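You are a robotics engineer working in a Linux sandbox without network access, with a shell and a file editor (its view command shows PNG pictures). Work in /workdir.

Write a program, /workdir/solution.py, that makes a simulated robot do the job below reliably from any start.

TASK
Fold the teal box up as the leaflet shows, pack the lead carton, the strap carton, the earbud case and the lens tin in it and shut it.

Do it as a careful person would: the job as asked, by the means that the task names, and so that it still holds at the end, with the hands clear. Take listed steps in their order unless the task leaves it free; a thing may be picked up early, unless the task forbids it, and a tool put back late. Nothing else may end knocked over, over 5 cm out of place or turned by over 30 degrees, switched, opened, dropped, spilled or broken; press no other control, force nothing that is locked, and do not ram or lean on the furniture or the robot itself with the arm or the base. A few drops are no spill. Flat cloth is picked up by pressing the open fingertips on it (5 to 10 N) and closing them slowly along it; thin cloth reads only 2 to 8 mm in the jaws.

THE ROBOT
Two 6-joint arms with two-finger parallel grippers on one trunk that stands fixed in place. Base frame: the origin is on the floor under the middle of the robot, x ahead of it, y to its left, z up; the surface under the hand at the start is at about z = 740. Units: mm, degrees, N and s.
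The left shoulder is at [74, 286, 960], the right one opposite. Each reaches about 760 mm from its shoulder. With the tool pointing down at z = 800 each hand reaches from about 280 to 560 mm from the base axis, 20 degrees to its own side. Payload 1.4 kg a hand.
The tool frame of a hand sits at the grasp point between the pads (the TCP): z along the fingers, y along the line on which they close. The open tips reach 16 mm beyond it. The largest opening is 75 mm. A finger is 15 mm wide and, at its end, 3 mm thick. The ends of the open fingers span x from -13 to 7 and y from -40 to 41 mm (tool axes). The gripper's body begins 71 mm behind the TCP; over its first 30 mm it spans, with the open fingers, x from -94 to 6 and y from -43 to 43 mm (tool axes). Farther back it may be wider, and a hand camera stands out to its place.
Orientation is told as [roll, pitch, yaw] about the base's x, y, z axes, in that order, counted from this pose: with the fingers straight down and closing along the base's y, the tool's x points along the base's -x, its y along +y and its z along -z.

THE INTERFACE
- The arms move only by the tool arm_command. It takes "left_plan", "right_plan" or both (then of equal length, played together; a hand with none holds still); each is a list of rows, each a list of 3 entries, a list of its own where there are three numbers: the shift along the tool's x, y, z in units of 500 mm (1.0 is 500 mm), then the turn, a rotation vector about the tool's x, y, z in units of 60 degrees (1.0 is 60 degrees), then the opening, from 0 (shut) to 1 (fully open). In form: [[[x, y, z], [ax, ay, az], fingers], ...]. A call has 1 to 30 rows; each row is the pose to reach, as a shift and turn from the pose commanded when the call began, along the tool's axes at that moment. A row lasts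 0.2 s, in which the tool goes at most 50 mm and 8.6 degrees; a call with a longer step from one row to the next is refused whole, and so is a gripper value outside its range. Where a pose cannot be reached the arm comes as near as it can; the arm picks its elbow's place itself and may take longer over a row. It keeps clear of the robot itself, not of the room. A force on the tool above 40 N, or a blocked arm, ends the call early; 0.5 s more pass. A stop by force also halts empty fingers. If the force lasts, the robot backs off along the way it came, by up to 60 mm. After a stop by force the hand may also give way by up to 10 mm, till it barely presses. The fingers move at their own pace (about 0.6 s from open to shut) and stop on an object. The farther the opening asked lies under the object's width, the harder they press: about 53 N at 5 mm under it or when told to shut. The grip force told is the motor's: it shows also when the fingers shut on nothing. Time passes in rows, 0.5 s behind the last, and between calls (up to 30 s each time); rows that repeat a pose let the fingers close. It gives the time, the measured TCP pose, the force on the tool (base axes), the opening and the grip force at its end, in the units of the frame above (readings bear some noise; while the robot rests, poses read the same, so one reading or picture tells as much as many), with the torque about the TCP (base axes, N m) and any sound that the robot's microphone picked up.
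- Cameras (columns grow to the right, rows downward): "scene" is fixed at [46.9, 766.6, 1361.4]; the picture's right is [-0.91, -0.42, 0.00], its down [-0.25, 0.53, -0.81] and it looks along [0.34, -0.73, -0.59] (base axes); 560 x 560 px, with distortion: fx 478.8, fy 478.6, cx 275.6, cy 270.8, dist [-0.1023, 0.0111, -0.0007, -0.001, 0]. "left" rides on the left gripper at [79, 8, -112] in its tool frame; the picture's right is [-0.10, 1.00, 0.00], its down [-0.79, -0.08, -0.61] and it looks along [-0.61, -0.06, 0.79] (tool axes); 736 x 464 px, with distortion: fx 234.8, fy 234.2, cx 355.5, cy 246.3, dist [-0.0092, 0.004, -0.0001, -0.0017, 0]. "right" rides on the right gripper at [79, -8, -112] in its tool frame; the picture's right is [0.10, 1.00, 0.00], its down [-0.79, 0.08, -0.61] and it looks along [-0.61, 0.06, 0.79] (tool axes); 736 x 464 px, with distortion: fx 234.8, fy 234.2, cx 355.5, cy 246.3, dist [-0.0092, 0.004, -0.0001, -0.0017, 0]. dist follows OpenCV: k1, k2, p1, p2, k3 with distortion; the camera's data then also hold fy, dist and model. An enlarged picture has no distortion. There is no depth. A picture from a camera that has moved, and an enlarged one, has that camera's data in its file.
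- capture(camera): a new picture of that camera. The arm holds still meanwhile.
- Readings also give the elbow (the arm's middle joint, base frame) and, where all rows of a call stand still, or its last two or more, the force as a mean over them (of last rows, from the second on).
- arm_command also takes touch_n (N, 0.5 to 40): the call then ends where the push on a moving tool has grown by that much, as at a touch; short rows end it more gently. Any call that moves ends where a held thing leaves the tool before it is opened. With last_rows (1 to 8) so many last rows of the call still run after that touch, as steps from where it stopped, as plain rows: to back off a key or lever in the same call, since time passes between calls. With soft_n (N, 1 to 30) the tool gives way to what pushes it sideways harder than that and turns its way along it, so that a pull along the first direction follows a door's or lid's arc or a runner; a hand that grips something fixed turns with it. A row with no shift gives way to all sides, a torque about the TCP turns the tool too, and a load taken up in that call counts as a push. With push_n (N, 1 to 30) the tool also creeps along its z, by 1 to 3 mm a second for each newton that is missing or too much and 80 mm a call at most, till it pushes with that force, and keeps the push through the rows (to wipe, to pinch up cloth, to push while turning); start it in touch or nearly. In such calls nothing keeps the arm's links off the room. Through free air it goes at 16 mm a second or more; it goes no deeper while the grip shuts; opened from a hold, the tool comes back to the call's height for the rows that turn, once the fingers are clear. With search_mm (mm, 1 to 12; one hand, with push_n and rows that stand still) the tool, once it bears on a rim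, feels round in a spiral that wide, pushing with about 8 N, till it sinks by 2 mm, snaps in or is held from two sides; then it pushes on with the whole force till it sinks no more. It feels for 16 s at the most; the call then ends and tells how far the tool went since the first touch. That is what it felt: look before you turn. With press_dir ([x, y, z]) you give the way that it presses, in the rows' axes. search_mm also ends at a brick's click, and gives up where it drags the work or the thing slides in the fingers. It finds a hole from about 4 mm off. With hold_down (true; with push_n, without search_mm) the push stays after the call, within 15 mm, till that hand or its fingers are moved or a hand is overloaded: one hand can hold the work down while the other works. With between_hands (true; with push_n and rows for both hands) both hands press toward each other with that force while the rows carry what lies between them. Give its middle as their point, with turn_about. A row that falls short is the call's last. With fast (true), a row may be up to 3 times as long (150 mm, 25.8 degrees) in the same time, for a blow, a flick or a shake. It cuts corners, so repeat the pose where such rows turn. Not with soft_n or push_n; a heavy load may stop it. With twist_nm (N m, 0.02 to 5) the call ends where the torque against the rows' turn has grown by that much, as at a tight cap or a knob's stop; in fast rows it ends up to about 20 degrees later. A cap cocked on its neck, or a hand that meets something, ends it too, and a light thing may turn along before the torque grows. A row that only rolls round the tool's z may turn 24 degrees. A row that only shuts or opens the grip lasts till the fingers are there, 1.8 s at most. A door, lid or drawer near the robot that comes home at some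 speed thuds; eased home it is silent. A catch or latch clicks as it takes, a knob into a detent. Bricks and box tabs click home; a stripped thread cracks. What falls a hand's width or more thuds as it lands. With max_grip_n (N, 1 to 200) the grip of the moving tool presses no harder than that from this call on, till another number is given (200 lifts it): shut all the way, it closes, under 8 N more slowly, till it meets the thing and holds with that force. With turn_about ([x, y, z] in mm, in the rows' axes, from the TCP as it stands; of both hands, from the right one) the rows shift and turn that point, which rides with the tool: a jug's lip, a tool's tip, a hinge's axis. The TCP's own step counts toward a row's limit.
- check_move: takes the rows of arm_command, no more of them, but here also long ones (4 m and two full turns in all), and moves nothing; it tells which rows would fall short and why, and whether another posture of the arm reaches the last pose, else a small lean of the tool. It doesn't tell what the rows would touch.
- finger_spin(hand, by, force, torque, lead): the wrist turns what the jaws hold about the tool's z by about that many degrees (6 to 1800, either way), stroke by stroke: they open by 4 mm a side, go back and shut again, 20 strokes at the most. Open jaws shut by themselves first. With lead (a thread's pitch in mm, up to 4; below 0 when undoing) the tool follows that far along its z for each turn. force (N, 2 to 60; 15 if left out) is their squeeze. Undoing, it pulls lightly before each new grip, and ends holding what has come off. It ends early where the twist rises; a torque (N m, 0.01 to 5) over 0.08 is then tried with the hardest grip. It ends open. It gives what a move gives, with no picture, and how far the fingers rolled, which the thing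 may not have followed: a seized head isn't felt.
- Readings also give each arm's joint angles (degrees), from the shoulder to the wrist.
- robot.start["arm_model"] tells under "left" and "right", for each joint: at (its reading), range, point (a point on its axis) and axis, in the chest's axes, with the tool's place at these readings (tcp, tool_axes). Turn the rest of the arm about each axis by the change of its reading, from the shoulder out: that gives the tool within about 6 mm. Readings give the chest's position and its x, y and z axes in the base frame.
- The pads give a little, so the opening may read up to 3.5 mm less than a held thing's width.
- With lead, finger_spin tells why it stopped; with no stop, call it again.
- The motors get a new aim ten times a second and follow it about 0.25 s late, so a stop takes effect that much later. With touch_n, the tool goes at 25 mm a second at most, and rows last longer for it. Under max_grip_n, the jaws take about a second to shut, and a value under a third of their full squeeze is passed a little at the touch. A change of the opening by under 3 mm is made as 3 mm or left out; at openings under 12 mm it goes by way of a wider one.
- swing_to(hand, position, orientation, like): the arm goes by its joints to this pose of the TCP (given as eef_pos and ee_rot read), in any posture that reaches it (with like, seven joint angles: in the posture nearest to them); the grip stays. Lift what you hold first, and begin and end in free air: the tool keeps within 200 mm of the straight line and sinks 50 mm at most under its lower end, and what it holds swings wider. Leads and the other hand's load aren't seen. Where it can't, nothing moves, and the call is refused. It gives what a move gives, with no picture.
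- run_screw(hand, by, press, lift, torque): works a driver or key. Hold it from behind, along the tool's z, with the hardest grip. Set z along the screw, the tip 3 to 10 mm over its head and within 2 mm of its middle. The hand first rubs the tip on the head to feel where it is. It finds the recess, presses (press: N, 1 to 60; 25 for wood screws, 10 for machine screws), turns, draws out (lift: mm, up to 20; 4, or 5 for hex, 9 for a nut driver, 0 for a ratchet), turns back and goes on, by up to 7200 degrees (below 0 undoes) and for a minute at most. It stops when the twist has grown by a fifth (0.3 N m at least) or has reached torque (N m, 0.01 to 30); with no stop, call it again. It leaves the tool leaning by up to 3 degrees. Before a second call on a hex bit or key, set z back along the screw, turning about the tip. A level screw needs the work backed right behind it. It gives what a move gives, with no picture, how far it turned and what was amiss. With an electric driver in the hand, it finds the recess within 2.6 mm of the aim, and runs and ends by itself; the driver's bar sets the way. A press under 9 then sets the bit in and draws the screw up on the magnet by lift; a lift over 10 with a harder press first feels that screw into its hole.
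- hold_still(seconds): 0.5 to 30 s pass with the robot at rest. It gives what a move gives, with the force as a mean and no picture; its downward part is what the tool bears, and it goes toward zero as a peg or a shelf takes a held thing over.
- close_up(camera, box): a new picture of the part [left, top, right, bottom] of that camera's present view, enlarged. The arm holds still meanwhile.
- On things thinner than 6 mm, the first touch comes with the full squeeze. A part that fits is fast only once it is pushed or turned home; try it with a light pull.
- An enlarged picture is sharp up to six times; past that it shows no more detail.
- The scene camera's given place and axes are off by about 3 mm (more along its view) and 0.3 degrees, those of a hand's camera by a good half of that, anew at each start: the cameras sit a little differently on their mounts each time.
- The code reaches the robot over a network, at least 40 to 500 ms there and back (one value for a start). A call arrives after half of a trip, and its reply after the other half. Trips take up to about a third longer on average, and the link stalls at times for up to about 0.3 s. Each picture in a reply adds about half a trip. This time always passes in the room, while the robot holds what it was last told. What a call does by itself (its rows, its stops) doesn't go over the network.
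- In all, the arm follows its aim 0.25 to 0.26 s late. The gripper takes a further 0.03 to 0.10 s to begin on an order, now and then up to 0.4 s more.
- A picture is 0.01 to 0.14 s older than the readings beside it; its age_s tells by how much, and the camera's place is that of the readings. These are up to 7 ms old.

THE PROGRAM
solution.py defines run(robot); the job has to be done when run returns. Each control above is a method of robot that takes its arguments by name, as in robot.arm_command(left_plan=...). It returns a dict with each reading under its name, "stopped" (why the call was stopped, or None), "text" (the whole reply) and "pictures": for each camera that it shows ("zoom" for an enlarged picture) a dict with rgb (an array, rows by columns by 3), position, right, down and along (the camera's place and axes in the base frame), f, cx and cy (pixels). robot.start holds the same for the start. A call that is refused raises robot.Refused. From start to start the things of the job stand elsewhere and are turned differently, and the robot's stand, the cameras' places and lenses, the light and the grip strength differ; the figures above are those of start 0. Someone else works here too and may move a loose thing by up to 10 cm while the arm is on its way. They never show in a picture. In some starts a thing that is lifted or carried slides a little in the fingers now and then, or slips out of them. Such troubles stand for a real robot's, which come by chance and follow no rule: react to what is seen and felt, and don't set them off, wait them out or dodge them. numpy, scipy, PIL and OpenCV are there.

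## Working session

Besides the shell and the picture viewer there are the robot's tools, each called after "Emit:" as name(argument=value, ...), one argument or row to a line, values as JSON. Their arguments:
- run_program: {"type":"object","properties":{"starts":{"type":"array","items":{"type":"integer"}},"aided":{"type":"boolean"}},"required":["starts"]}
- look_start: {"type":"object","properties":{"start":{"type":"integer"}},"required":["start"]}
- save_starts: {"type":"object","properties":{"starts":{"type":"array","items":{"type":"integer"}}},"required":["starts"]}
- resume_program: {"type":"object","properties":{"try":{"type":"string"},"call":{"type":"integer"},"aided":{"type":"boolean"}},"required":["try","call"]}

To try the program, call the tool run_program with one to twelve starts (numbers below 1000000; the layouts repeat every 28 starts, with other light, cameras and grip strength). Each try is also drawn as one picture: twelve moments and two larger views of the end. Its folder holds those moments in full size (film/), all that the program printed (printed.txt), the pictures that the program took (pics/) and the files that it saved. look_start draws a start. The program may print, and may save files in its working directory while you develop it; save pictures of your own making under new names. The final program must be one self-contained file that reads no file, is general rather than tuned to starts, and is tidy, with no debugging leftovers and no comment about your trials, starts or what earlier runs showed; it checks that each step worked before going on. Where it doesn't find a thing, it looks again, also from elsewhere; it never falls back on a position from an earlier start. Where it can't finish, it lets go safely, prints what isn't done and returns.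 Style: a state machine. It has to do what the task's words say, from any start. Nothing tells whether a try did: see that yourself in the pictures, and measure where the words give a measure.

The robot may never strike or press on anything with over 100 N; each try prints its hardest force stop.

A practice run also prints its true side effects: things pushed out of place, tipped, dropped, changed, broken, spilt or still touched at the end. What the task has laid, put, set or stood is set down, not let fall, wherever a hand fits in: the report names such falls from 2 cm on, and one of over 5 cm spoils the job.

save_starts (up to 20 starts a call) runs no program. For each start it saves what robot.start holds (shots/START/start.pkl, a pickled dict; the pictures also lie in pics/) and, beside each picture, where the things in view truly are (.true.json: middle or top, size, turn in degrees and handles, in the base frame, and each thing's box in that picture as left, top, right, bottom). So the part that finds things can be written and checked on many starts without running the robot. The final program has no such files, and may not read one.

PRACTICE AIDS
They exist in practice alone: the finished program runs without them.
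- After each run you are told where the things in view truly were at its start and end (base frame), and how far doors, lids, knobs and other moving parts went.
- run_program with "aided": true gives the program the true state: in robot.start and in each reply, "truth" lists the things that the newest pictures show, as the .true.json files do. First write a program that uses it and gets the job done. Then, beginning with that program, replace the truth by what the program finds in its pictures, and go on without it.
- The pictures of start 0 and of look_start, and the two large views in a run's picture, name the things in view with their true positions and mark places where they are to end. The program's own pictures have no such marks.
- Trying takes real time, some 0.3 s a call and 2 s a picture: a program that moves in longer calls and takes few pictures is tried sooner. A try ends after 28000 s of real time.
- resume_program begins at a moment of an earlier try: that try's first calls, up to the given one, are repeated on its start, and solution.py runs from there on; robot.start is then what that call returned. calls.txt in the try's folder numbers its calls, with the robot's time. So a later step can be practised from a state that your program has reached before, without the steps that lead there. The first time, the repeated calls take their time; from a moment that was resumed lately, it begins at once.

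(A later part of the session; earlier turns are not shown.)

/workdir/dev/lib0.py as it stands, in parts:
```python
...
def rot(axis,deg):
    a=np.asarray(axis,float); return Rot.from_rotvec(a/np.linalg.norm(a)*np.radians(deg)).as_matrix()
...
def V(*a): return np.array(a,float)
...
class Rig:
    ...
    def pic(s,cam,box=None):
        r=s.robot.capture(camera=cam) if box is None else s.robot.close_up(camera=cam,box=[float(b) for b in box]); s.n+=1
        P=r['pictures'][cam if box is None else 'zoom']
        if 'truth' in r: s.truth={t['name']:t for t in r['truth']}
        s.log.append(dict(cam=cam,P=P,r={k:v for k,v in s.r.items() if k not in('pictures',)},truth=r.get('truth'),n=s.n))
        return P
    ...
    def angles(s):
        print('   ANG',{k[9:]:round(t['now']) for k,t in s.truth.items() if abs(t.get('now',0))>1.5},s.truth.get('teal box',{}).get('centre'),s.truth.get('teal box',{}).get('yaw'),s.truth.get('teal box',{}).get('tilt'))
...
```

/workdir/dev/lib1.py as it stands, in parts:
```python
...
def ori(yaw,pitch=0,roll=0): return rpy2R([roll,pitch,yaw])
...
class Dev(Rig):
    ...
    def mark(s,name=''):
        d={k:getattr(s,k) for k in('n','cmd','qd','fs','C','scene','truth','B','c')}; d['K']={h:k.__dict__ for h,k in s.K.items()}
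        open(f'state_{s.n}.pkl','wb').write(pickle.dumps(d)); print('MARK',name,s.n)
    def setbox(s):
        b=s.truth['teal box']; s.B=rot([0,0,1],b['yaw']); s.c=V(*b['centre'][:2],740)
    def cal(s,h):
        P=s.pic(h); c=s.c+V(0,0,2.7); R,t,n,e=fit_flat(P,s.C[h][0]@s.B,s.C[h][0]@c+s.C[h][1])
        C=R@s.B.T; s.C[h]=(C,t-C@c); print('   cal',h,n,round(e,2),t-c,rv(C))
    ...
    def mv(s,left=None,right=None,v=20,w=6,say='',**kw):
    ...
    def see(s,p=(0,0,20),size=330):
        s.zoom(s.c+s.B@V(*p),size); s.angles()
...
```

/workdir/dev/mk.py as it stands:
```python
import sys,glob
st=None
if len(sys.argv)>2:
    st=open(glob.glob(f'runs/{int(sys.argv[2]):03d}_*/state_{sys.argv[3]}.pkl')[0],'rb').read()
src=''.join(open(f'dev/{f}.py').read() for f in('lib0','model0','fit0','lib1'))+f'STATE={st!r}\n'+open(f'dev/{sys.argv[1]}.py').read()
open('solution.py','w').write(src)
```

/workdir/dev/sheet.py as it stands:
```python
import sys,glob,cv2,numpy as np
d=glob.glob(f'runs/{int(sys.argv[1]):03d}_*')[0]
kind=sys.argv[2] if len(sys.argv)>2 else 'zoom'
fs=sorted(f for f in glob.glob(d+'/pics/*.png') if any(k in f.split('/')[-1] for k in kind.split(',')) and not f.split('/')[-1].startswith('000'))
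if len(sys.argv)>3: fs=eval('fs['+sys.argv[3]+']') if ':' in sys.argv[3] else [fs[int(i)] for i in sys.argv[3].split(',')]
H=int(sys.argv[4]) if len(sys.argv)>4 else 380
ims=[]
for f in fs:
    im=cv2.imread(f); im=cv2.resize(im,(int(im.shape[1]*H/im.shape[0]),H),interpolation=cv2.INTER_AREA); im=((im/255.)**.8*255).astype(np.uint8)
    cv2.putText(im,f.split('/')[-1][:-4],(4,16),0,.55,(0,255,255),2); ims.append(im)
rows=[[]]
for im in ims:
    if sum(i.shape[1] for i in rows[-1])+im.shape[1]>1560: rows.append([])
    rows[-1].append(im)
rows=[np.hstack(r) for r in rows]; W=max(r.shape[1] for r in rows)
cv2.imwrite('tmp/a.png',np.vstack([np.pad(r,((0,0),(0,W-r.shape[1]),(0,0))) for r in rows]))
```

Emit:
resume_program(
  try="008_start9",
  call=5,
  aided=true,
)

```text
start 9: the program ran to its end; ended at 17 s after 15 calls; force stops 0; side effects: order box is still touched; picture: runs/012_start9/film.png
truly, at the start (base frame, mm): teal box middle [458.0, 20.0, 742.0], turned 14.0 degrees; lead carton middle [567.0, -281.0, 750.0], turned 11.0 degrees; teal box inside top [458.0, 22.0, 743.0], turned 14.0 degrees; strap carton middle [431.0, -235.0, 748.0], turned -114.0 degrees; earbud case middle [673.0, -199.0, 750.0], turned 43.0 degrees; lens tin middle [368.0, -323.0, 749.0], turned -74.0 degrees; teal box left back ear middle [314.0, 90.0, 742.0], turned to -0.0 degrees (shut 90.0, open 0.0); teal box left side middle [339.0, -10.0, 742.0], turned to -0.0 degrees (shut 90.0, open 0.0); teal box left lid wing middle [300.0, 191.0, 741.0], turned to 0.0 degrees (shut 90.0, open 0.0); teal box left front ear middle [364.0, -109.0, 742.0], turned to -0.0 degrees (shut 90.0, open 0.0); teal box back wall middle [433.0, 120.0, 742.0],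 turned to -0.1 degrees (shut 90.0, open 0.0); teal box lid middle [410.0, 215.0, 741.0], turned to 0.1 degrees (shut 90.0, open 0.0); teal box inner wall middle [497.0, -138.0, 742.0], turned to 0.0 degrees (shut 90.0, open 0.0); teal box wall top middle [490.0, -109.0, 742.0], turned to -0.0 degrees (shut 90.0, open 0.0); teal box front wall middle [483.0, -80.0, 742.0], turned to 0.0 degrees (shut 90.0, open 0.0); teal box lid flap middle [387.0, 306.0, 741.0], turned to -0.0 degrees (shut 90.0, open 0.0)
truly, at the end (base frame, mm): teal box middle [458.0, 19.0, 741.0], turned 14.0 degrees; lead carton middle [567.0, -281.0, 750.0], turned 11.0 degrees; teal box inside top [458.0, 21.0, 743.0], turned 14.0 degrees; strap carton middle [431.0, -235.0, 748.0], turned -114.0 degrees; earbud case middle [673.0, -199.0, 750.0], turned 43.0 degrees; lens tin middle [368.0, -323.0, 749.0], turned -74.0 degrees; teal box left side middle [339.0, -11.0, 742.0], turned to 0.0 degrees (shut 90.0, open 0.0); teal box left back ear middle [314.0, 88.0, 742.0], turned to 0.1 degrees (shut 90.0, open 0.0); teal box left front ear middle [364.0, -111.0, 742.0], turned to 0.1 degrees (shut 90.0, open 0.0); teal box back wall middle [433.0, 119.0, 742.0], turned to 0.0 degrees (shut 90.0, open 0.0); teal box front wall middle [484.0, -81.0, 742.0], turned to 0.0 degrees (shut 90.0, open 0.0); teal box wall top middle [491.0, -110.0, 742.0], turned to -0.0 degrees (shut 90.0, open 0.0); teal box inner wall middle [498.0, -139.0, 742.0], turned to -0.0 degrees (shut 90.0, open 0.0); teal box left lid wing middle [299.0, 189.0, 742.0], turned to 0.0 degrees (shut 90.0, open 0.0); teal box lid middle [409.0, 214.0, 742.0], turned to -0.0 degrees (shut 90.0, open 0.0); teal box right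 side middle [578.0, 49.0, 742.0], turned to 0.0 degrees (shut 90.0, open 0.0)
truly, parts that move: teal box left back ear turns from 90 (shut) to 0 (open) degrees: -0 at the start, -0 to 0.1 on the way, 0.1 at the end; teal box left side turns from 90 (shut) to 0 (open) degrees: -0 at the start, -0 to 8.1 on the way, 0 at the end; teal box left lid wing turns from 90 (shut) to 0 (open) degrees: 0 at the start, 0 to 0 on the way, 0 at the end; teal box left front ear turns from 90 (shut) to 0 (open) degrees: -0 at the start, -0 to 0.1 on the way, 0.1 at the end; teal box back wall turns from 90 (shut) to 0 (open) degrees: -0.1 at the start, -0.1 to 0.1 on the way, 0 at the end; teal box lid turns from 90 (shut) to 0 (open) degrees: 0.1 at the start, -0.1 to 0.1 on the way, -0 at the end; teal box inner wall turns from 90 (shut) to 0 (open) degrees: 0 at the start, 0 to 0 on the way, -0 at the end; teal box wall top turns from 90 (shut) to 0 (open) degrees: -0 at the start, -0 to -0 on the way, -0 at the end
[6]  l tip [-119.1    2.5    2.4] err [-1.6  2.5 -0.3] [0.7 0.1 0. ] F [-0.3 -0.   2.6] gap 75.0 q [ 49  42  99  26  86 -27] 
[7]  l tip [-119.3    2.5    2.2] err [-1.8  2.5  9.5] [ 0.7 -0.   0.1] F [ 0.4  1.2 10. ] gap 75.0 q [ 49  42  99  26  86 -27] 
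[8]  l tip [-117.5    1.8    2.1] err [-0.5  1.8  9.2] [ 0.5 -0.4  0.2] F [-2.5  2.5  9. ] gap 62.4 q [ 49  42  99  26  87 -27] 
   ANG {} [457.0, 19.0, 741.0] 14.0 0
[10]  l tip [-116.6    2.     5.5] err [-0.2  2.   8.9] [ 0.7 -0.3  0. ] F [-3.3  3.9  5.8] gap 59.9 q [ 46  45  93  33  80 -28] 
   ANG {'left side': 8} [457.0, 19.0, 741.0] 14.0 0
[12]  l tip [-116.5    1.1    9.3] err [-1.1  1.1  9.5] [0.1 0.2 0.2] F [-4.   4.   5.9] gap 56.8 q [ 43  48  87  40  73 -30] 
   ANG {} [459.0, 19.0, 741.0] 14.0 0
[14]  l tip [-114.9    0.6   12.6] err [-1.   0.6  9.5] [0.1 0.  0.2] F [-3.2  4.2  4.8] gap 53.8 q [ 40  52  79  48  66 -32] 
   ANG {} [459.0, 19.0, 741.0] 14.0 0
[16]  l tip [-112.3    1.1   16.7] err [-0.6  1.1 10.2] [-0.1  0.3  0.3] F [-4.   3.5  3.8] gap 50.4 q [ 37  60  66  61  58 -36] 
   ANG {} [458.0, 19.0, 741.0] 14.0 0
MARK  17
[18]  l tip [-119.5   -0.8   21.9] err [-3.3 -0.8 11.6] [-0.5  1.7  0.7] F [ 3.8 -2.1  2.5] gap 65.0 q [ 37  59  67  61  57 -36] 
   ANG {} [458.0, 19.0, 741.0] 14.0 0
   ANG {} [458.0, 19.0, 741.0] 14.0 0
```

```bash
cd /workdir; cat > dev/e5.py <<'E'
def run(robot):
    G=Dev(robot)
    Rr=ori(70,-25); R=rot([0,1,0],-15)@ori(-90,-15)
    G.mv(left=[(V(-140,20,70),R,0)]); G.cal('left')
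    G.mv(left=[(V(-30,60,10),ori(-90,-10),75)]);G.mv(left=[(V(-30,60,-8),)],v=4); G.mv(left=[(V(-85,60,-8),)],v=6); G.mv(left=[(V(-75,60,70),)],v=10)
    G.pic('left'); G.angles(); G.setbox()
    G.mv(left=[(V(-165,20,70),R,0)],right=[(V(20,-60,70),Rr,75)]); G.cal('left'); G.cal('right')
    G.mv(left=[(V(-165,20,15),R)],right=[(V(20,-60,10),Rr)]); G.cal('left')
    G.mv(left=[(V(-165,20,-15),R)],right=[(V(20,-60,-14),Rr)],v=4); G.mark()
    def arc(a,r): return V(-96.6-r*np.cos(np.radians(a)),20,r*np.sin(np.radians(a)))
    G.mv(left=[(V(-145,20,-15),R),(V(-140,20,0),R),(arc(20,38),R),(arc(35,35),R)],v=4); G.pic('left'); G.angles(); G.mark()
    def Q(b): return rot([0,1,0],np.clip(b-70,0,40))@R
    for a in(45,70,90,110,130,150):
        G.mv(left=[(arc(b,35),Q(b)) for b in range(35,a+1,5)],v=5); G.pic('left'); G.angles()
        G.mv(left=[(arc(b,37),Q(b)) for b in range(a,34,-10)]+[(V(-160,20,10),R)],v=6); G.pic('left'); G.angles()
    robot.hold_still(seconds=30); G.n+=1
    G.see()
E
python3 dev/mk.py e5
```

```text
(no output)
```

Emit:
run_program(
  starts=[9],
  aided=true,
)

```text
start 9: the program ran to its end; ended at 87 s after 42 calls; force stops 0; side effects: order box is still touched; picture: runs/013_start9/film.png
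truly, at the start (base frame, mm): teal box middle [458.0, 20.0, 742.0], turned 14.0 degrees; lead carton middle [567.0, -281.0, 750.0], turned 11.0 degrees; teal box inside top [458.0, 22.0, 743.0], turned 14.0 degrees; strap carton middle [431.0, -235.0, 748.0], turned -114.0 degrees; earbud case middle [673.0, -199.0, 750.0], turned 43.0 degrees; lens tin middle [368.0, -323.0, 749.0], turned -74.0 degrees; teal box left back ear middle [314.0, 90.0, 742.0], turned to -0.0 degrees (shut 90.0, open 0.0); teal box left side middle [339.0, -10.0, 742.0], turned to -0.0 degrees (shut 90.0, open 0.0); teal box left lid wing middle [300.0, 191.0, 741.0], turned to 0.0 degrees (shut 90.0, open 0.0); teal box left front ear middle [364.0, -109.0, 742.0], turned to -0.0 degrees (shut 90.0, open 0.0); teal box back wall middle [433.0, 120.0, 742.0], turned to -0.1 degrees (shut 90.0, open 0.0); teal box lid middle [410.0, 215.0, 741.0], turned to 0.1 degrees (shut 90.0, open 0.0); teal box inner wall middle [497.0, -138.0, 742.0], turned to 0.0 degrees (shut 90.0, open 0.0); teal box wall top middle [490.0, -109.0, 742.0], turned to -0.0 degrees (shut 90.0, open 0.0); teal box front wall middle [483.0, -80.0, 742.0], turned to 0.0 degrees (shut 90.0, open 0.0); teal box lid flap middle [387.0, 306.0, 741.0], turned to -0.0 degrees (shut 90.0, open 0.0)
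truly, at the end (base frame, mm): teal box middle [436.0, 14.0, 741.0], turned 14.0 degrees; lead carton middle [567.0, -281.0, 750.0], turned 11.0 degrees; teal box inside top [435.0, 15.0, 743.0], turned 14.0 degrees; strap carton middle [431.0, -235.0, 748.0], turned -114.0 degrees; earbud case middle [673.0, -199.0, 750.0], turned 43.0 degrees; lens tin middle [368.0, -323.0, 749.0], turned -74.0 degrees; teal box left side middle [316.0, -16.0, 742.0], turned to 0.7 degrees (shut 90.0, open 0.0); teal box front wall middle [461.0, -86.0, 742.0], turned to 0.0 degrees (shut 90.0, open 0.0); teal box wall top middle [468.0, -115.0, 742.0], turned to -0.0 degrees (shut 90.0, open 0.0); teal box left back ear middle [292.0, 83.0, 742.0], turned to 0.0 degrees (shut 90.0, open 0.0); teal box inner wall middle [476.0, -144.0, 742.0], turned to -0.0 degrees (shut 90.0, open 0.0); teal box right front ear middle [580.0, -56.0, 742.0], turned to 0.1 degrees (shut 90.0, open 0.0); teal box right side middle [555.0, 44.0, 742.0], turned to 0.0 degrees (shut 90.0, open 0.0); teal box left front ear middle [342.0, -116.0, 742.0], turned to -0.0 degrees (shut 90.0, open 0.0); teal box back wall middle [411.0, 114.0, 741.0], turned to 0.0 degrees (shut 90.0, open 0.0); teal box left lid wing middle [277.0, 185.0, 742.0], turned to 0.0 degrees (shut 90.0, open 0.0)
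truly, parts that move: teal box left back ear turns from 90 (shut) to 0 (open) degrees: -0 at the start, -0 to -0 on the way, 0 at the end; teal box left side turns from 90 (shut) to 0 (open) degrees: -0 at the start, -0 to 0.7 on the way, 0.7 at the end; teal box left lid wing turns from 90 (shut) to 0 (open) degrees: 0 at the start, 0 to 0 on the way, 0 at the end; teal box left front ear turns from 90 (shut) to 0 (open) degrees: -0 at the start, -0 to -0 on the way, -0 at the end; teal box back wall turns from 90 (shut) to 0 (open) degrees: -0.1 at the start, -0.1 to 0 on the way, 0 at the end; teal box lid turns from 90 (shut) to 0 (open) degrees: 0.1 at the start, -0 to 0.1 on the way, -0 at the end; teal box inner wall turns from 90 (shut) to 0 (open) degrees: 0 at the start, 0 to 0 on the way, -0 at the end; teal box wall top turns from 90 (shut) to 0 (open) degrees: -0 at the start, -0 to -0 on the way, -0 at the end
 [0.4 0.2 0.1] F [0.9 0.4 0.9] gap 0.0 q [ 64  34 115  14 102 -14] 
   ANG {} [436.0, 13.0, 741.0] 14.0 0
[24]  l tip [-100.    21.2   33.8] err [-3.4  1.2 -1.2] [ 0.3 -6.2  0. ] F [-2.4  2.8  0.7] gap 0.0 q [ 49  35 102  29  86 -25] ['left hand out of reach, approached as far as the arm can: row 19 (row 19: the arm would meet the other arm; short by 5.0 mm and 6.0 degrees)']
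   ANG {} [436.0, 13.0, 741.0] 14.0 0
[26]  l tip [-100.8   21.9   33.3] err [59.2  1.9 23.3] [ 0.4 14.1 -0.1] F [-2.1  3.7 -0.5] gap 0.0 q [ 49  35 102  30  86 -25] ['left hand out of reach, approached as far as the arm can: row 1 (row 1: the arm would meet the other arm; short by 5.0 mm and 4.0 degrees)']
   ANG {} [436.0, 13.0, 741.0] 14.0 0
[28]  l tip [-100.9   21.7   28.9] err [-16.3   1.7  -4. ] [  0.5 -26.5  -0.8] F [-0.5  3.   0.4] gap 0.0 q [ 49  36 102  29  86 -26] ['left hand out of reach, approached as far as the arm can: row 17 (row 17: the arm would meet the other arm; short by 6.0 mm and 7.0 degrees)']
   ANG {} [436.0, 13.0, 741.0] 14.0 0
[30]  l tip [-101.7   21.2   29.3] err [58.3  1.2 19.3] [ 0.8 13.7 -0.7] F [-2.2  3.5  1.4] gap 0.0 q [ 49  36 102  29  86 -26] ['left hand out of reach, approached as far as the arm can: row 1 (row 1: the arm would meet the other arm; short by 6.0 mm and 6.0 degrees)']
   ANG {} [436.0, 13.0, 741.0] 14.0 0
[32]  l tip [-101.2   21.1   28.7] err [-27.1   1.1   1.9] [  0.5 -26.5  -0.8] F [-1.5  3.   0.4] gap 0.0 q [ 49  36 102  29  86 -26] ['left hand out of reach, approached as far as the arm can: row 17 (row 17: the arm would meet the other arm; short by 6.0 mm and 8.0 degrees)']
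   ANG {} [436.0, 13.0, 741.0] 14.0 0
[34]  l tip [-101.5   21.3   28.7] err [58.4  1.3 18.7] [ 0.9 13.7 -0.7] F [-2.8  1.7 -0.3] gap 0.0 q [ 49  36 102  29  86 -26] ['left hand out of reach, approached as far as the arm can: row 1 (row 1: the arm would meet the other arm; short by 9.0 mm and 7.0 degrees)']
   ANG {} [436.0, 13.0, 741.0] 14.0 0
[36]  l tip [-101.4   21.4   29. ] err [-35.1   1.4  11.5] [  0.7 -26.5  -0.9] F [-1.5  3.3  0.6] gap 0.0 q [ 49  36 102  29  86 -26] ['left hand out of reach, approached as far as the arm can: row 16 (row 16: the arm would meet the other arm; short by 6.0 mm and 7.0 degrees)']
   ANG {} [436.0, 13.0, 741.0] 14.0 0
[39]  l tip [-130.9   23.2   20.5] err [29.1  3.2 10.5] [ 2.  14.8 -0.8] F [ 1.4 -1.9  0.8] gap 0.0 q [ 53  36 105  28  86 -22] 
   ANG {} [436.0, 13.0, 741.0] 14.0 0
   ANG {} [436.0, 14.0, 741.0] 14.0 0
```

```bash
cd /workdir; head -19 runs/013*/printed.txt | cut -c1-170| tail -14; python3 dev/sheet.py 13 left 3,4 380
```

```text
[6]  l tip [-71.6  61.9  69.1] err [ 3.4  1.9 -0.9] [ 0.5 -1.  -0.3] F [-0.1  0.3 -2.4] gap 75.0 q [ 40  34  95  43  86 -37] 
   ANG {} [431.0, 9.0, 741.0] 15.0 0
[8]  l tip [-166.8   20.2   69.3] err [-1.8  0.2 -0.7] [0.  0.2 0.1] F [ 0.4 -3.5 -1.4] gap 0.0 q [ 65  25 112  26 102 -14] 
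[8]  r tip [ 16.2 -60.4  66.9] err [-3.8 -0.4 -3.1] [-0.3  0.9 -0.7] F [-4.3 -2.  -0.6] gap 75.0 q [ 29  44  80  42  70 -53] 
   cal left 173 0.13 [0.6 0.6 5.4] [ 0.9 -0.5  0.7]
   cal right 169 0.15 [ 0.1  3.6 -1.1] [-0.5  1.8 -1.6]
[11]  l tip [-168.3   25.2   11.2] err [-3.3  5.2 -3.8] [1.1 0.1 0.3] F [0.1 1.1 1. ] gap 0.0 q [ 65  32 116  16 103 -14] 
[11]  r tip [ 15.6 -60.5   7.1] err [-4.4 -0.5 -2.9] [-0.   1.  -0.2] F [0.3 0.2 1.2] gap 75.0 q [ 29  51  82  34  69 -51] 
   cal left 110 0.14 [ 0.3 -1.   4.7] [ 1.1 -0.5  0.9]
[13]  l tip [-167.6   23.5  -17.4] err [-2.6  3.4 -2.4] [0.4 0.1 0.2] F [ 0.4 -0.8  2. ] gap 0.0 q [ 65  37 116  10 103 -13] 
[13]  r tip [ 20.5 -58.1   5.1] err [ 0.5  1.9 19.1] [ 0.4 -0.1 -0.6] F [-2.2 -2.3 10.4] gap 75.0 q [ 29  52  82  33  69 -51] 
MARK  13
[14]  l tip [-129.8   18.6   19.2] err [-4.6 -1.4 -0.9] [-0.2  1.2 -0.7] F [-0.8 -0.2 -1.8] gap 0.0 q [ 59  33 113  17  99 -20] 
   ANG {} [436.0, 13.0, 741.0] 14.0 0
```

View /workdir/tmp/a.png

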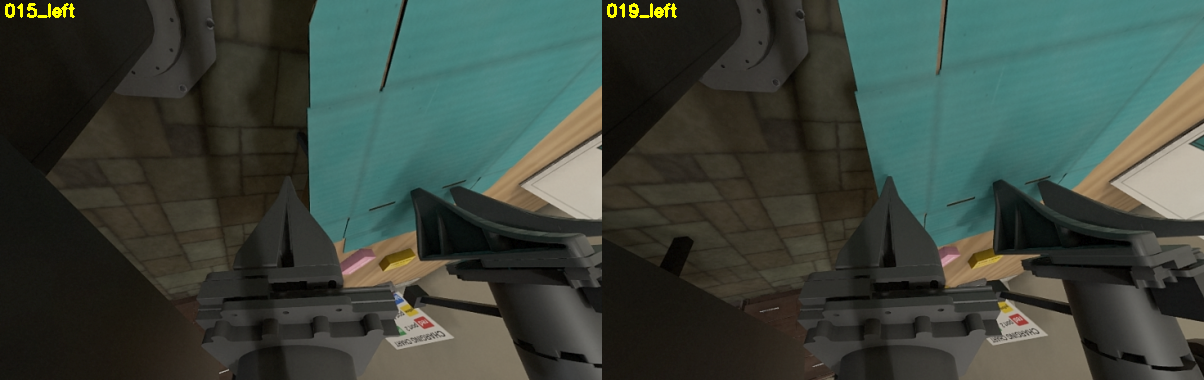

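```bash
cd /workdir; cat > dev/e6.py <<'E'
def run(robot):
    G=Dev(robot)
    Rr=ori(80,-30); R=rot([0,1,0],-45)@ori(-90,-15)
    G.mv(right=[(V(20,-60,20),),(V(0,-100,20),Rr),(V(0,-100,5),)]); G.mv(right=[(V(0,-100,-22),)],v=4)
    def arc(a,r): return V(-96.6-r*np.cos(np.radians(a)),40,r*np.sin(np.radians(a)))
    G.mv(left=[(V(-170,40,-25),R),(V(-135,40,-25),R)],v=8); G.pic('left'); G.angles(); G.mark()
    for a in(0,20,40):
        G.mv(left=[(arc(a,33),R)],v=4); G.pic('left'); G.angles()
    G.mv(left=[(V(-135,40,-15),R)],v=4); G.pic('left'); G.angles()
    def Q(b): return rot([0,1,0],np.clip(b-40,0,60))@R
    for a in(60,90,120,150):
        G.mv(left=[(arc(b,33),Q(b)) for b in range(0,a+1,10)],v=5); G.pic('left'); G.angles()
        G.mv(left=[(arc(b,35),Q(b)) for b in range(a,-1,-10)],v=6); G.pic('left'); G.angles()
    robot.hold_still(seconds=30); G.n+=1
    G.see()
E
python3 dev/mk.py e6 13 13
```

```text
(no output)
```

Emit:
resume_program(
  try="013_start9",
  call=13,
  aided=true,
)

```text
start 9: the program ran to its end; ended at 84 s after 33 calls; force stops 0; side effects: order box front is still touched; picture: runs/014_start9/film.png
truly, at the start (base frame, mm): teal box middle [458.0, 20.0, 742.0], turned 14.0 degrees; lead carton middle [567.0, -281.0, 750.0], turned 11.0 degrees; teal box inside top [458.0, 22.0, 743.0], turned 14.0 degrees; strap carton middle [431.0, -235.0, 748.0], turned -114.0 degrees; earbud case middle [673.0, -199.0, 750.0], turned 43.0 degrees; lens tin middle [368.0, -323.0, 749.0], turned -74.0 degrees; teal box left back ear middle [314.0, 90.0, 742.0], turned to -0.0 degrees (shut 90.0, open 0.0); teal box left side middle [339.0, -10.0, 742.0], turned to -0.0 degrees (shut 90.0, open 0.0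); teal box left lid wing middle [300.0, 191.0, 741.0], turned to 0.0 degrees (shut 90.0, open 0.0); teal box left front ear middle [364.0, -109.0, 742.0], turned to -0.0 degrees (shut 90.0, open 0.0); teal box back wall middle [433.0, 120.0, 742.0], turned to -0.1 degrees (shut 90.0, open 0.0); teal box lid middle [410.0, 215.0, 741.0], turned to 0.1 degrees (shut 90.0, open 0.0); teal box inner wall middle [497.0, -138.0, 742.0], turned to 0.0 degrees (shut 90.0, open 0.0); teal box wall top middle [490.0, -109.0, 742.0], turned to -0.0 degrees (shut 90.0, open 0.0); teal box front wall middle [483.0, -80.0, 742.0], turned to 0.0 degrees (shut 90.0, open 0.0); teal box lid flap middle [387.0, 306.0, 741.0], turned to -0.0 degrees (shut 90.0, open 0.0)
truly, at the end (base frame, mm): teal box middle [451.0, 18.0, 742.0], turned 11.0 degrees; lead carton middle [567.0, -281.0, 750.0], turned 11.0 degrees; teal box inside top [450.0, 20.0, 743.0], turned 11.0 degrees; strap carton middle [431.0, -235.0, 748.0], turned -114.0 degrees; earbud case middle [673.0, -199.0, 750.0], turned 43.0 degrees; lens tin middle [368.0, -323.0, 749.0], turned -74.0 degrees; teal box front wall middle [470.0, -83.0, 741.0], turned to 0.1 degrees (shut 90.0, open 0.0); teal box wall top middle [475.0, -113.0, 741.0], turned to 0.2 degrees (shut 90.0, open 0.0); teal box left side middle [330.0, -5.0, 742.0], turned to 0.1 degrees (shut 90.0, open 0.0); teal box inner wall middle [481.0, -142.0, 742.0], turned to -0.0 degrees (shut 90.0, open 0.0); teal box left back ear middle [311.0, 96.0, 742.0], turned to 0.0 degrees (shut 90.0, open 0.0); teal box left front ear middle [349.0, -105.0, 742.0], turned to 0.8 degrees (shut 90.0, open 0.0); teal box right front ear middle [591.0, -60.0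, 742.0], turned to 0.8 degrees (shut 90.0, open 0.0); teal box right side middle [572.0, 41.0, 742.0], turned to 0.1 degrees (shut 90.0, open 0.0); teal box left lid wing middle [303.0, 198.0, 742.0], turned to 0.0 degrees (shut 90.0, open 0.0); teal box back wall middle [432.0, 120.0, 742.0], turned to -0.3 degrees (shut 90.0, open 0.0)
truly, parts that move: teal box left back ear turns from 90 (shut) to 0 (open) degrees: -0 at the start, -0 to -0 on the way, 0 at the end; teal box left side turns from 90 (shut) to 0 (open) degrees: -0 at the start, -0 to 7.2 on the way, 0.1 at the end; teal box left lid wing turns from 90 (shut) to 0 (open) degrees: 0 at the start, 0 to 0 on the way, 0 at the end; teal box left front ear turns from 90 (shut) to 0 (open) degrees: -0 at the start, -0 to 4.3 on the way, 0.8 at the end; teal box back wall turns from 90 (shut) to 0 (open) degrees: -0.1 at the start, -1.3 to 0 on the way, -0.3 at the end; teal box lid turns from 90 (shut) to 0 (open) degrees: 0.1 at the start, -0 to 0.1 on the way, -0 at the end; teal box inner wall turns from 90 (shut) to 0 (open) degrees: 0 at the start, 0 to 0 on the way, -0 at the end; teal box wall top turns from 90 (shut) to 0 (open) degrees: -0 at the start, -0 to 0.2 on the way, 0.2 at the end
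 front ear': 4, 'right front ear': 5} [442.0, 15.0, 748.0] 13.0 5
[26]  l tip [-132.7   46.8   14. ] err [-19.6   6.8 -14.6] [  1.4 -18.   -1.7] F [-3.7  0.9  0.3] gap 0.0 q [ 72  35 126  -2 130 -19] ["left hand out of reach, approached as far as the arm can: row 1 (row 1: the arm would meet the robot's body; short by 8.0 mm and 2.0 degrees)", 'the left wrist leant on something, up to 5 N']
   ANG {'front wall': 5, 'left side': 7, 'left front ear': 4, 'right front ear': 5} [442.0, 15.0, 748.0] 13.0 5
[28]  l tip [-114.1   38.    30.1] err [17.5 -2.  30.1] [-2.3 -3.3  1.6] F [ 0.3 -0.3  1.5] gap 0.0 q [ 71  35 126  -7 136 -19] ["left hand out of reach, approached as far as the arm can: row 11 (row 11: the arm would meet the robot's body; short by 6.0 mm and 1.0 degrees)", 'the left wrist leant on something, up to 5 N']
   ANG {} [451.0, 18.0, 742.0] 11.0 0
[30]  l tip [-114.1   38.    30.2] err [-17.5  -2.   -2.8] [ -1.4 -53.4   2.5] F [1.3 0.2 1.3] gap 0.0 q [ 71  36 126  -7 136 -19] ["left hand out of reach, approached as far as the arm can: row 1 (row 1: the arm would meet the robot's body; short by 14.0 mm and 2.0 degrees)"]
   ANG {} [451.0, 18.0, 742.0] 11.0 0
[32]  l tip [-125.1   48.2   14.1] err [ 6.5  8.2 14.1] [1.7 3.  0.2] F [ 0.4 -0.3  1.5] gap 0.0 q [ 70  35 125  -1 130 -18] ["left hand out of reach, approached as far as the arm can: row 19 (row 19: the arm would meet the robot's body; short by 3.0 mm and 3.0 degrees)"]
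   ANG {} [451.0, 18.0, 742.0] 11.0 0
[34]  l tip [-123.8   47.2   15. ] err [-43.7   7.2 -13.6] [  1.3 -57.6  -0.2] F [ 0.1 -0.5  2.3] gap 0.0 q [ 70  35 125  -2 130 -18] ["left hand out of reach, approached as far as the arm can: row 1 (row 1: the arm would meet the robot's body; short by 9.0 mm and 1.0 degrees)"]
   ANG {} [451.0, 18.0, 742.0] 11.0 0
[37]  l tip [-124.    49.5   14.3] err [ 7.6  9.5 14.3] [1.6 2.5 0.4] F [ 0.6 -0.9  0.7] gap 0.0 q [ 70  35 125  -2 130 -18] ["left hand out of reach, approached as far as the arm can: row 2 (row 2: the arm would meet the robot's body; short by 6.0 mm and 0.0 degrees)"]
   ANG {} [451.0, 18.0, 742.0] 11.0 0
[40]  l tip [-114.5   44.9   16. ] err [-46.5   4.9  -0.5] [  0.4 -58.4  -0.6] F [-0.1 -1.3  0.3] gap 0.0 q [ 69  35 126  -5 130 -21] 
   ANG {} [451.0, 18.0, 742.0] 11.0 0
[43]  l tip [-129.8   47.8   15.1] err [ 1.8  7.8 15.1] [ 0.8  1.6 -0.1] F [ 1.  -0.9 -0.9] gap 0.0 q [ 71  35 126  -3 131 -18] 
   ANG {} [451.0, 18.0, 742.0] 11.0 0
   ANG {} [451.0, 18.0, 742.0] 11.0 0
```

```bash
cd /workdir; head -13 runs/014*/printed.txt | cut -c1-260| tail -11; python3 dev/sheet.py 14 left 2,3 380
```

```text
[16]  l tip [-169.2   31.2  -22.1] err [-34.2  -8.8   2.9] [ 0.9 20.6  0. ] F [-0.1 -0.7  1.3] gap 0.0 q [ 69  38 120   5 113 -12] ["left hand out of reach, approached as far as the arm can: row 3 (row 3: the arm would meet the robot's body; short by 7.0 mm an
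   ANG {} [432.0, 10.0, 741.0] 15.0 0
MARK  17
[18]  l tip [-168.7   31.   -21.9] err [-39.1  -9.  -21.9] [ 0.8 20.5  0.2] F [ 0.8 -0.3  1.5] gap 0.0 q [ 69  38 120   5 113 -12] ["left hand out of reach, approached as far as the arm can: row 1 (row 1: the arm would meet the robot's body; short by 5.0 mm an
   ANG {} [432.0, 10.0, 741.0] 15.0 0
[20]  l tip [-161.6   38.2  -21.1] err [-33.9  -1.8 -32.4] [ 0.9 17.   0.4] F [ 0.6 -1.9 -1.3] gap 0.0 q [ 70  38 122   3 117 -12] ["left hand out of reach, approached as far as the arm can: row 3 (row 3: the arm would meet the robot's body; short by 3.0 mm an
   ANG {} [432.0, 10.0, 741.0] 15.0 0
[22]  l tip [-133.8   46.2   13.3] err [-12.    6.2  -7.9] [ 1.6  2.6 -1.5] F [-3.3 -0.9 -2.4] gap 0.0 q [ 72  35 126  -2 130 -19] 
   ANG {'front wall': 5, 'left side': 7, 'left front ear': 4, 'right front ear': 4} [441.0, 15.0, 748.0] 13.0 5
[24]  l tip [-133.    46.7   14. ] err [ 2.   6.7 29. ] [ 1.7  2.  -1.4] F [-4.2  0.4 -1.1] gap 0.0 q [ 72  35 126  -2 130 -19] ["left hand out of reach, approached as far as the arm can: row 1 (row 1: the arm would meet the robot's body; short by 9.0 mm and 1
   ANG {'front wall': 5, 'left side': 7, 'left front ear': 4, 'right front ear': 5} [442.0, 15.0, 748.0] 13.0 5
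```

View /workdir/tmp/a.png

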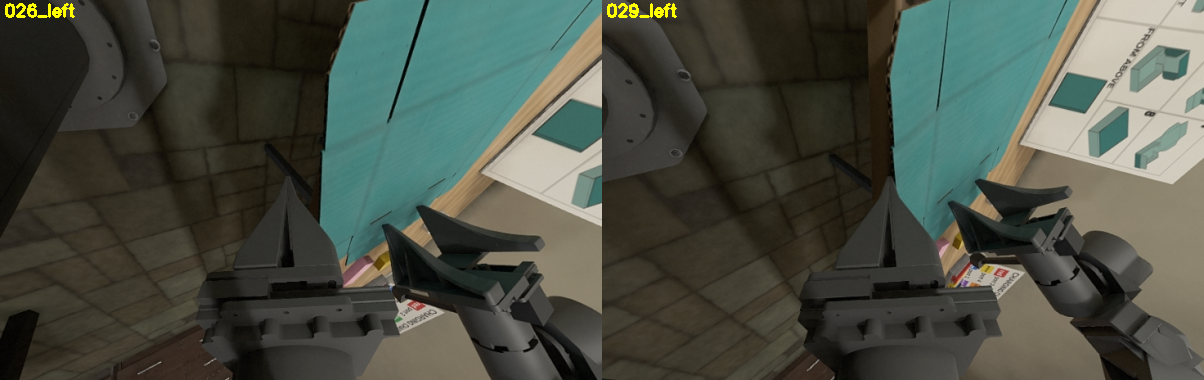

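```bash
cd /workdir; cat > dev/e6.py <<'E'
def run(robot):
    G=Dev(robot)
    Rr=ori(80,-35); R=ori(-90,-20)
    G.mv(left=[(V(-162,40,20),)],right=[(V(-20,-110,20),)]); G.mv(left=[(V(-162,40,20),R),(V(-162,40,8),R)],right=[(V(0,-60,20),Rr,75),(V(0,-60,8),)])
    G.mv(left=[(V(-162,40,2),R)],right=[(V(0,-60,-40),)],v=4); G.mark()
    def arc(a,r): return V(-96.6-r*np.cos(np.radians(a)),40,r*np.sin(np.radians(a)))
    G.mv(left=[(V(-125,40,2),R)],v=4); G.pic('left'); G.angles()
    for p in((-122,10),(-118,20),(-110,30)):
        G.mv(left=[(V(p[0],40,p[1]),R)],v=4); G.pic('left'); G.angles()
    G.mark()
    for u,z in((-118,30),(-100,30),(-85,28),(-70,22),(-55,15)):
        G.mv(left=[(V(u,40,z),R)],v=5); G.pic('left'); G.angles()
        G.mv(left=[(V(-155,40,8),R)],v=8); G.pic('left'); G.angles()
    robot.hold_still(seconds=30); G.n+=1
    G.see()
E
python3 dev/mk.py e6 11 13
```

```text
(no output)
```

Emit:
resume_program(
  try="011_start9",
  call=13,
  aided=true,
)

```text
start 9: the program ran to its end; ended at 91 s after 33 calls; force stops 0; side effects: order box is still touched; picture: runs/015_start9/film.png
truly, at the start (base frame, mm): teal box middle [458.0, 20.0, 742.0], turned 14.0 degrees; lead carton middle [567.0, -281.0, 750.0], turned 11.0 degrees; teal box inside top [458.0, 22.0, 743.0], turned 14.0 degrees; strap carton middle [431.0, -235.0, 748.0], turned -114.0 degrees; earbud case middle [673.0, -199.0, 750.0], turned 43.0 degrees; lens tin middle [368.0, -323.0, 749.0], turned -74.0 degrees; teal box left back ear middle [314.0, 90.0, 742.0], turned to -0.0 degrees (shut 90.0, open 0.0); teal box left side middle [339.0, -10.0, 742.0], turned to -0.0 degrees (shut 90.0, open 0.0); teal box left lid wing middle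 [300.0, 191.0, 741.0], turned to 0.0 degrees (shut 90.0, open 0.0); teal box left front ear middle [364.0, -109.0, 742.0], turned to -0.0 degrees (shut 90.0, open 0.0); teal box back wall middle [433.0, 120.0, 742.0], turned to -0.1 degrees (shut 90.0, open 0.0); teal box lid middle [410.0, 215.0, 741.0], turned to 0.1 degrees (shut 90.0, open 0.0); teal box inner wall middle [497.0, -138.0, 742.0], turned to 0.0 degrees (shut 90.0, open 0.0); teal box wall top middle [490.0, -109.0, 742.0], turned to -0.0 degrees (shut 90.0, open 0.0); teal box front wall middle [483.0, -80.0, 742.0], turned to 0.0 degrees (shut 90.0, open 0.0); teal box lid flap middle [387.0, 306.0, 741.0], turned to -0.0 degrees (shut 90.0, open 0.0)
truly, at the end (base frame, mm): teal box middle [490.0, 31.0, 741.0], turned 13.0 degrees; lead carton middle [567.0, -281.0, 750.0], turned 11.0 degrees; teal box inside top [489.0, 32.0, 743.0], turned 13.0 degrees; strap carton middle [431.0, -235.0, 748.0], turned -114.0 degrees; earbud case middle [673.0, -199.0, 750.0], turned 43.0 degrees; lens tin middle [368.0, -323.0, 749.0], turned -74.0 degrees; teal box front wall middle [512.0, -70.0, 742.0], turned to 0.1 degrees (shut 90.0, open 0.0); teal box left side middle [370.0, 3.0, 742.0], turned to 1.1 degrees (shut 90.0, open 0.0); teal box wall top middle [519.0, -99.0, 742.0], turned to 0.1 degrees (shut 90.0, open 0.0); teal box left back ear middle [347.0, 104.0, 742.0], turned to 0.0 degrees (shut 90.0, open 0.0); teal box inner wall middle [526.0, -128.0, 742.0], turned to -0.0 degrees (shut 90.0, open 0.0); teal box right front ear middle [632.0, -42.0, 742.0], turned to 0.0 degrees (shut 90.0, open 0.0); teal box left front ear middle [392.0, -97.0, 742.0], turned to 0.0 degrees (shut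 90.0, open 0.0); teal box right side middle [610.0, 58.0, 742.0], turned to 0.1 degrees (shut 90.0, open 0.0); teal box back wall middle [467.0, 131.0, 741.0], turned to 0.0 degrees (shut 90.0, open 0.0); teal box left lid wing middle [335.0, 205.0, 742.0], turned to 0.0 degrees (shut 90.0, open 0.0)
truly, parts that move: teal box left back ear turns from 90 (shut) to 0 (open) degrees: -0 at the start, -0 to 0.1 on the way, 0 at the end; teal box left side turns from 90 (shut) to 0 (open) degrees: -0 at the start, -0 to 2.2 on the way, 1.1 at the end; teal box left lid wing turns from 90 (shut) to 0 (open) degrees: 0 at the start, 0 to 0 on the way, 0 at the end; teal box left front ear turns from 90 (shut) to 0 (open) degrees: -0 at the start, -0 to -0 on the way, 0 at the end; teal box back wall turns from 90 (shut) to 0 (open) degrees: -0.1 at the start, -0.1 to 0 on the way, 0 at the end; teal box lid turns from 90 (shut) to 0 (open) degrees: 0.1 at the start, 0 to 0.1 on the way, 0 at the end; teal box inner wall turns from 90 (shut) to 0 (open) degrees: 0 at the start, 0 to 0 on the way, -0 at the end; teal box wall top turns from 90 (shut) to 0 (open) degrees: -0 at the start, -0 to 0.1 on the way, 0.1 at the end
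6   4.9] err [ 0.4  3.4 44.9] [3.2 0.4 0.2] F [-7.2 -5.9 19.3] gap 75.0 q [ 23  59  72  36  54 -64] 
MARK  16
[17]  l tip [-143.9   44.     0.1] err [-18.9   3.9  -1.9] [ 0.9  3.6 -0.9] F [-5.5  2.1  2.9] gap 0.0 q [ 42  36 110  20  78 -32] 
   ANG {} [487.0, 26.0, 741.0] 13.0 0
[19]  l tip [-140.3   46.2    3.4] err [-18.3   6.1  -6.6] [ 1.1  3.7 -0.9] F [-2.2  0.7 -3.3] gap 0.0 q [ 42  36 110  21  77 -33] 
   ANG {'left side': 2} [489.0, 28.0, 741.0] 13.0 0
[21]  l tip [-122.5   39.1   19.2] err [-4.5 -0.9 -0.8] [-0.6  1.4 -0.6] F [-1.2 -0.5 -3.3] gap 0.0 q [ 41  35 108  22  78 -34] 
   ANG {} [489.0, 28.0, 741.0] 13.0 0
[23]  l tip [-114.9   38.6   28.5] err [-4.9 -1.4 -1.5] [-0.6  1.1 -0.6] F [-0.8 -0.3 -1.4] gap 0.0 q [ 40  34 106  24  78 -35] 
   ANG {} [489.0, 28.0, 741.0] 13.0 0
MARK  24
[25]  l tip [-120.6   41.    27.9] err [-2.6  1.  -2.1] [0.1 1.  0.1] F [ 3.8 -3.5 -1.5] gap 0.0 q [ 41  33 107  24  79 -34] 
   ANG {} [489.0, 28.0, 741.0] 13.0 0
[27]  l tip [-156.8   44.7    5.4] err [-1.8  4.7 -2.6] [0.8 0.2 0.3] F [ 1.9 -2.1 -0.9] gap 0.0 q [ 45  33 115  16  82 -29] 
   ANG {} [489.0, 28.0, 741.0] 13.0 0
[29]  l tip [-101.8   40.8   28. ] err [-1.8  0.7 -2. ] [ 0.   0.2 -0.3] F [-2.6  3.1  0. ] gap 0.0 q [ 39  35 104  25  79 -36] 
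   ANG {} [489.0, 29.0, 741.0] 13.0 0
[31]  l tip [-155.9   43.7    6. ] err [-0.9  3.7 -2. ] [1.  0.2 0.1] F [ 2.3 -2.3 -2. ] gap 0.0 q [ 45  33 114  17  82 -29] 
   ANG {} [489.0, 29.0, 741.0] 13.0 0
[33]  l tip [-85.3  40.6  26.7] err [-0.3  0.6 -1.3] [ 0.1 -0.1 -0.1] F [-3.3  2.5  0.7] gap 0.0 q [ 37  37 101  27  79 -38] 
   ANG {} [489.0, 29.0, 741.0] 13.0 0
[35]  l tip [-156.1   42.9    5.8] err [-1.1  2.9 -2.2] [0.8 0.3 0. ] F [ 2.4 -3.6 -1.5] gap 0.0 q [ 45  33 114  16  81 -29] 
   ANG {} [489.0, 29.0, 741.0] 13.0 0
[37]  l tip [-80.2  42.1  20.1] err [-10.2   2.1  -1.9] [ 0.5  1.4 -1.7] F [-5.7  3.2  0.4] gap 0.0 q [ 36  39  99  29  77 -40] 
   ANG {} [489.0, 29.0, 741.0] 13.0 0
[39]  l tip [-156.5   43.4    5.8] err [-1.5  3.4 -2.2] [ 0.6  0.1 -0. ] F [ 2.3 -2.5 -1.8] gap 0.0 q [ 46  33 115  16  81 -29] 
   ANG {} [489.0, 29.0, 741.0] 13.0 0
[41]  l tip [-82.4  45.1  15.5] err [-27.4   5.1   0.5] [ 1.4  4.  -3.7] F [-10.3   5.5   6. ] gap 0.0 q [ 35  41  96  32  75 -42] 
   ANG {} [490.0, 29.0, 741.0] 13.0 0
[43]  l tip [-156.9   42.9    5.7] err [-1.9  2.9 -2.3] [0.6 0.2 0.2] F [ 2.5 -2.2 -1.8] gap 0.0 q [ 46  33 115  16  81 -29] 
   ANG {} [490.0, 29.0, 741.0] 13.0 0
   ANG {} [490.0, 31.0, 741.0] 13.0 0
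```

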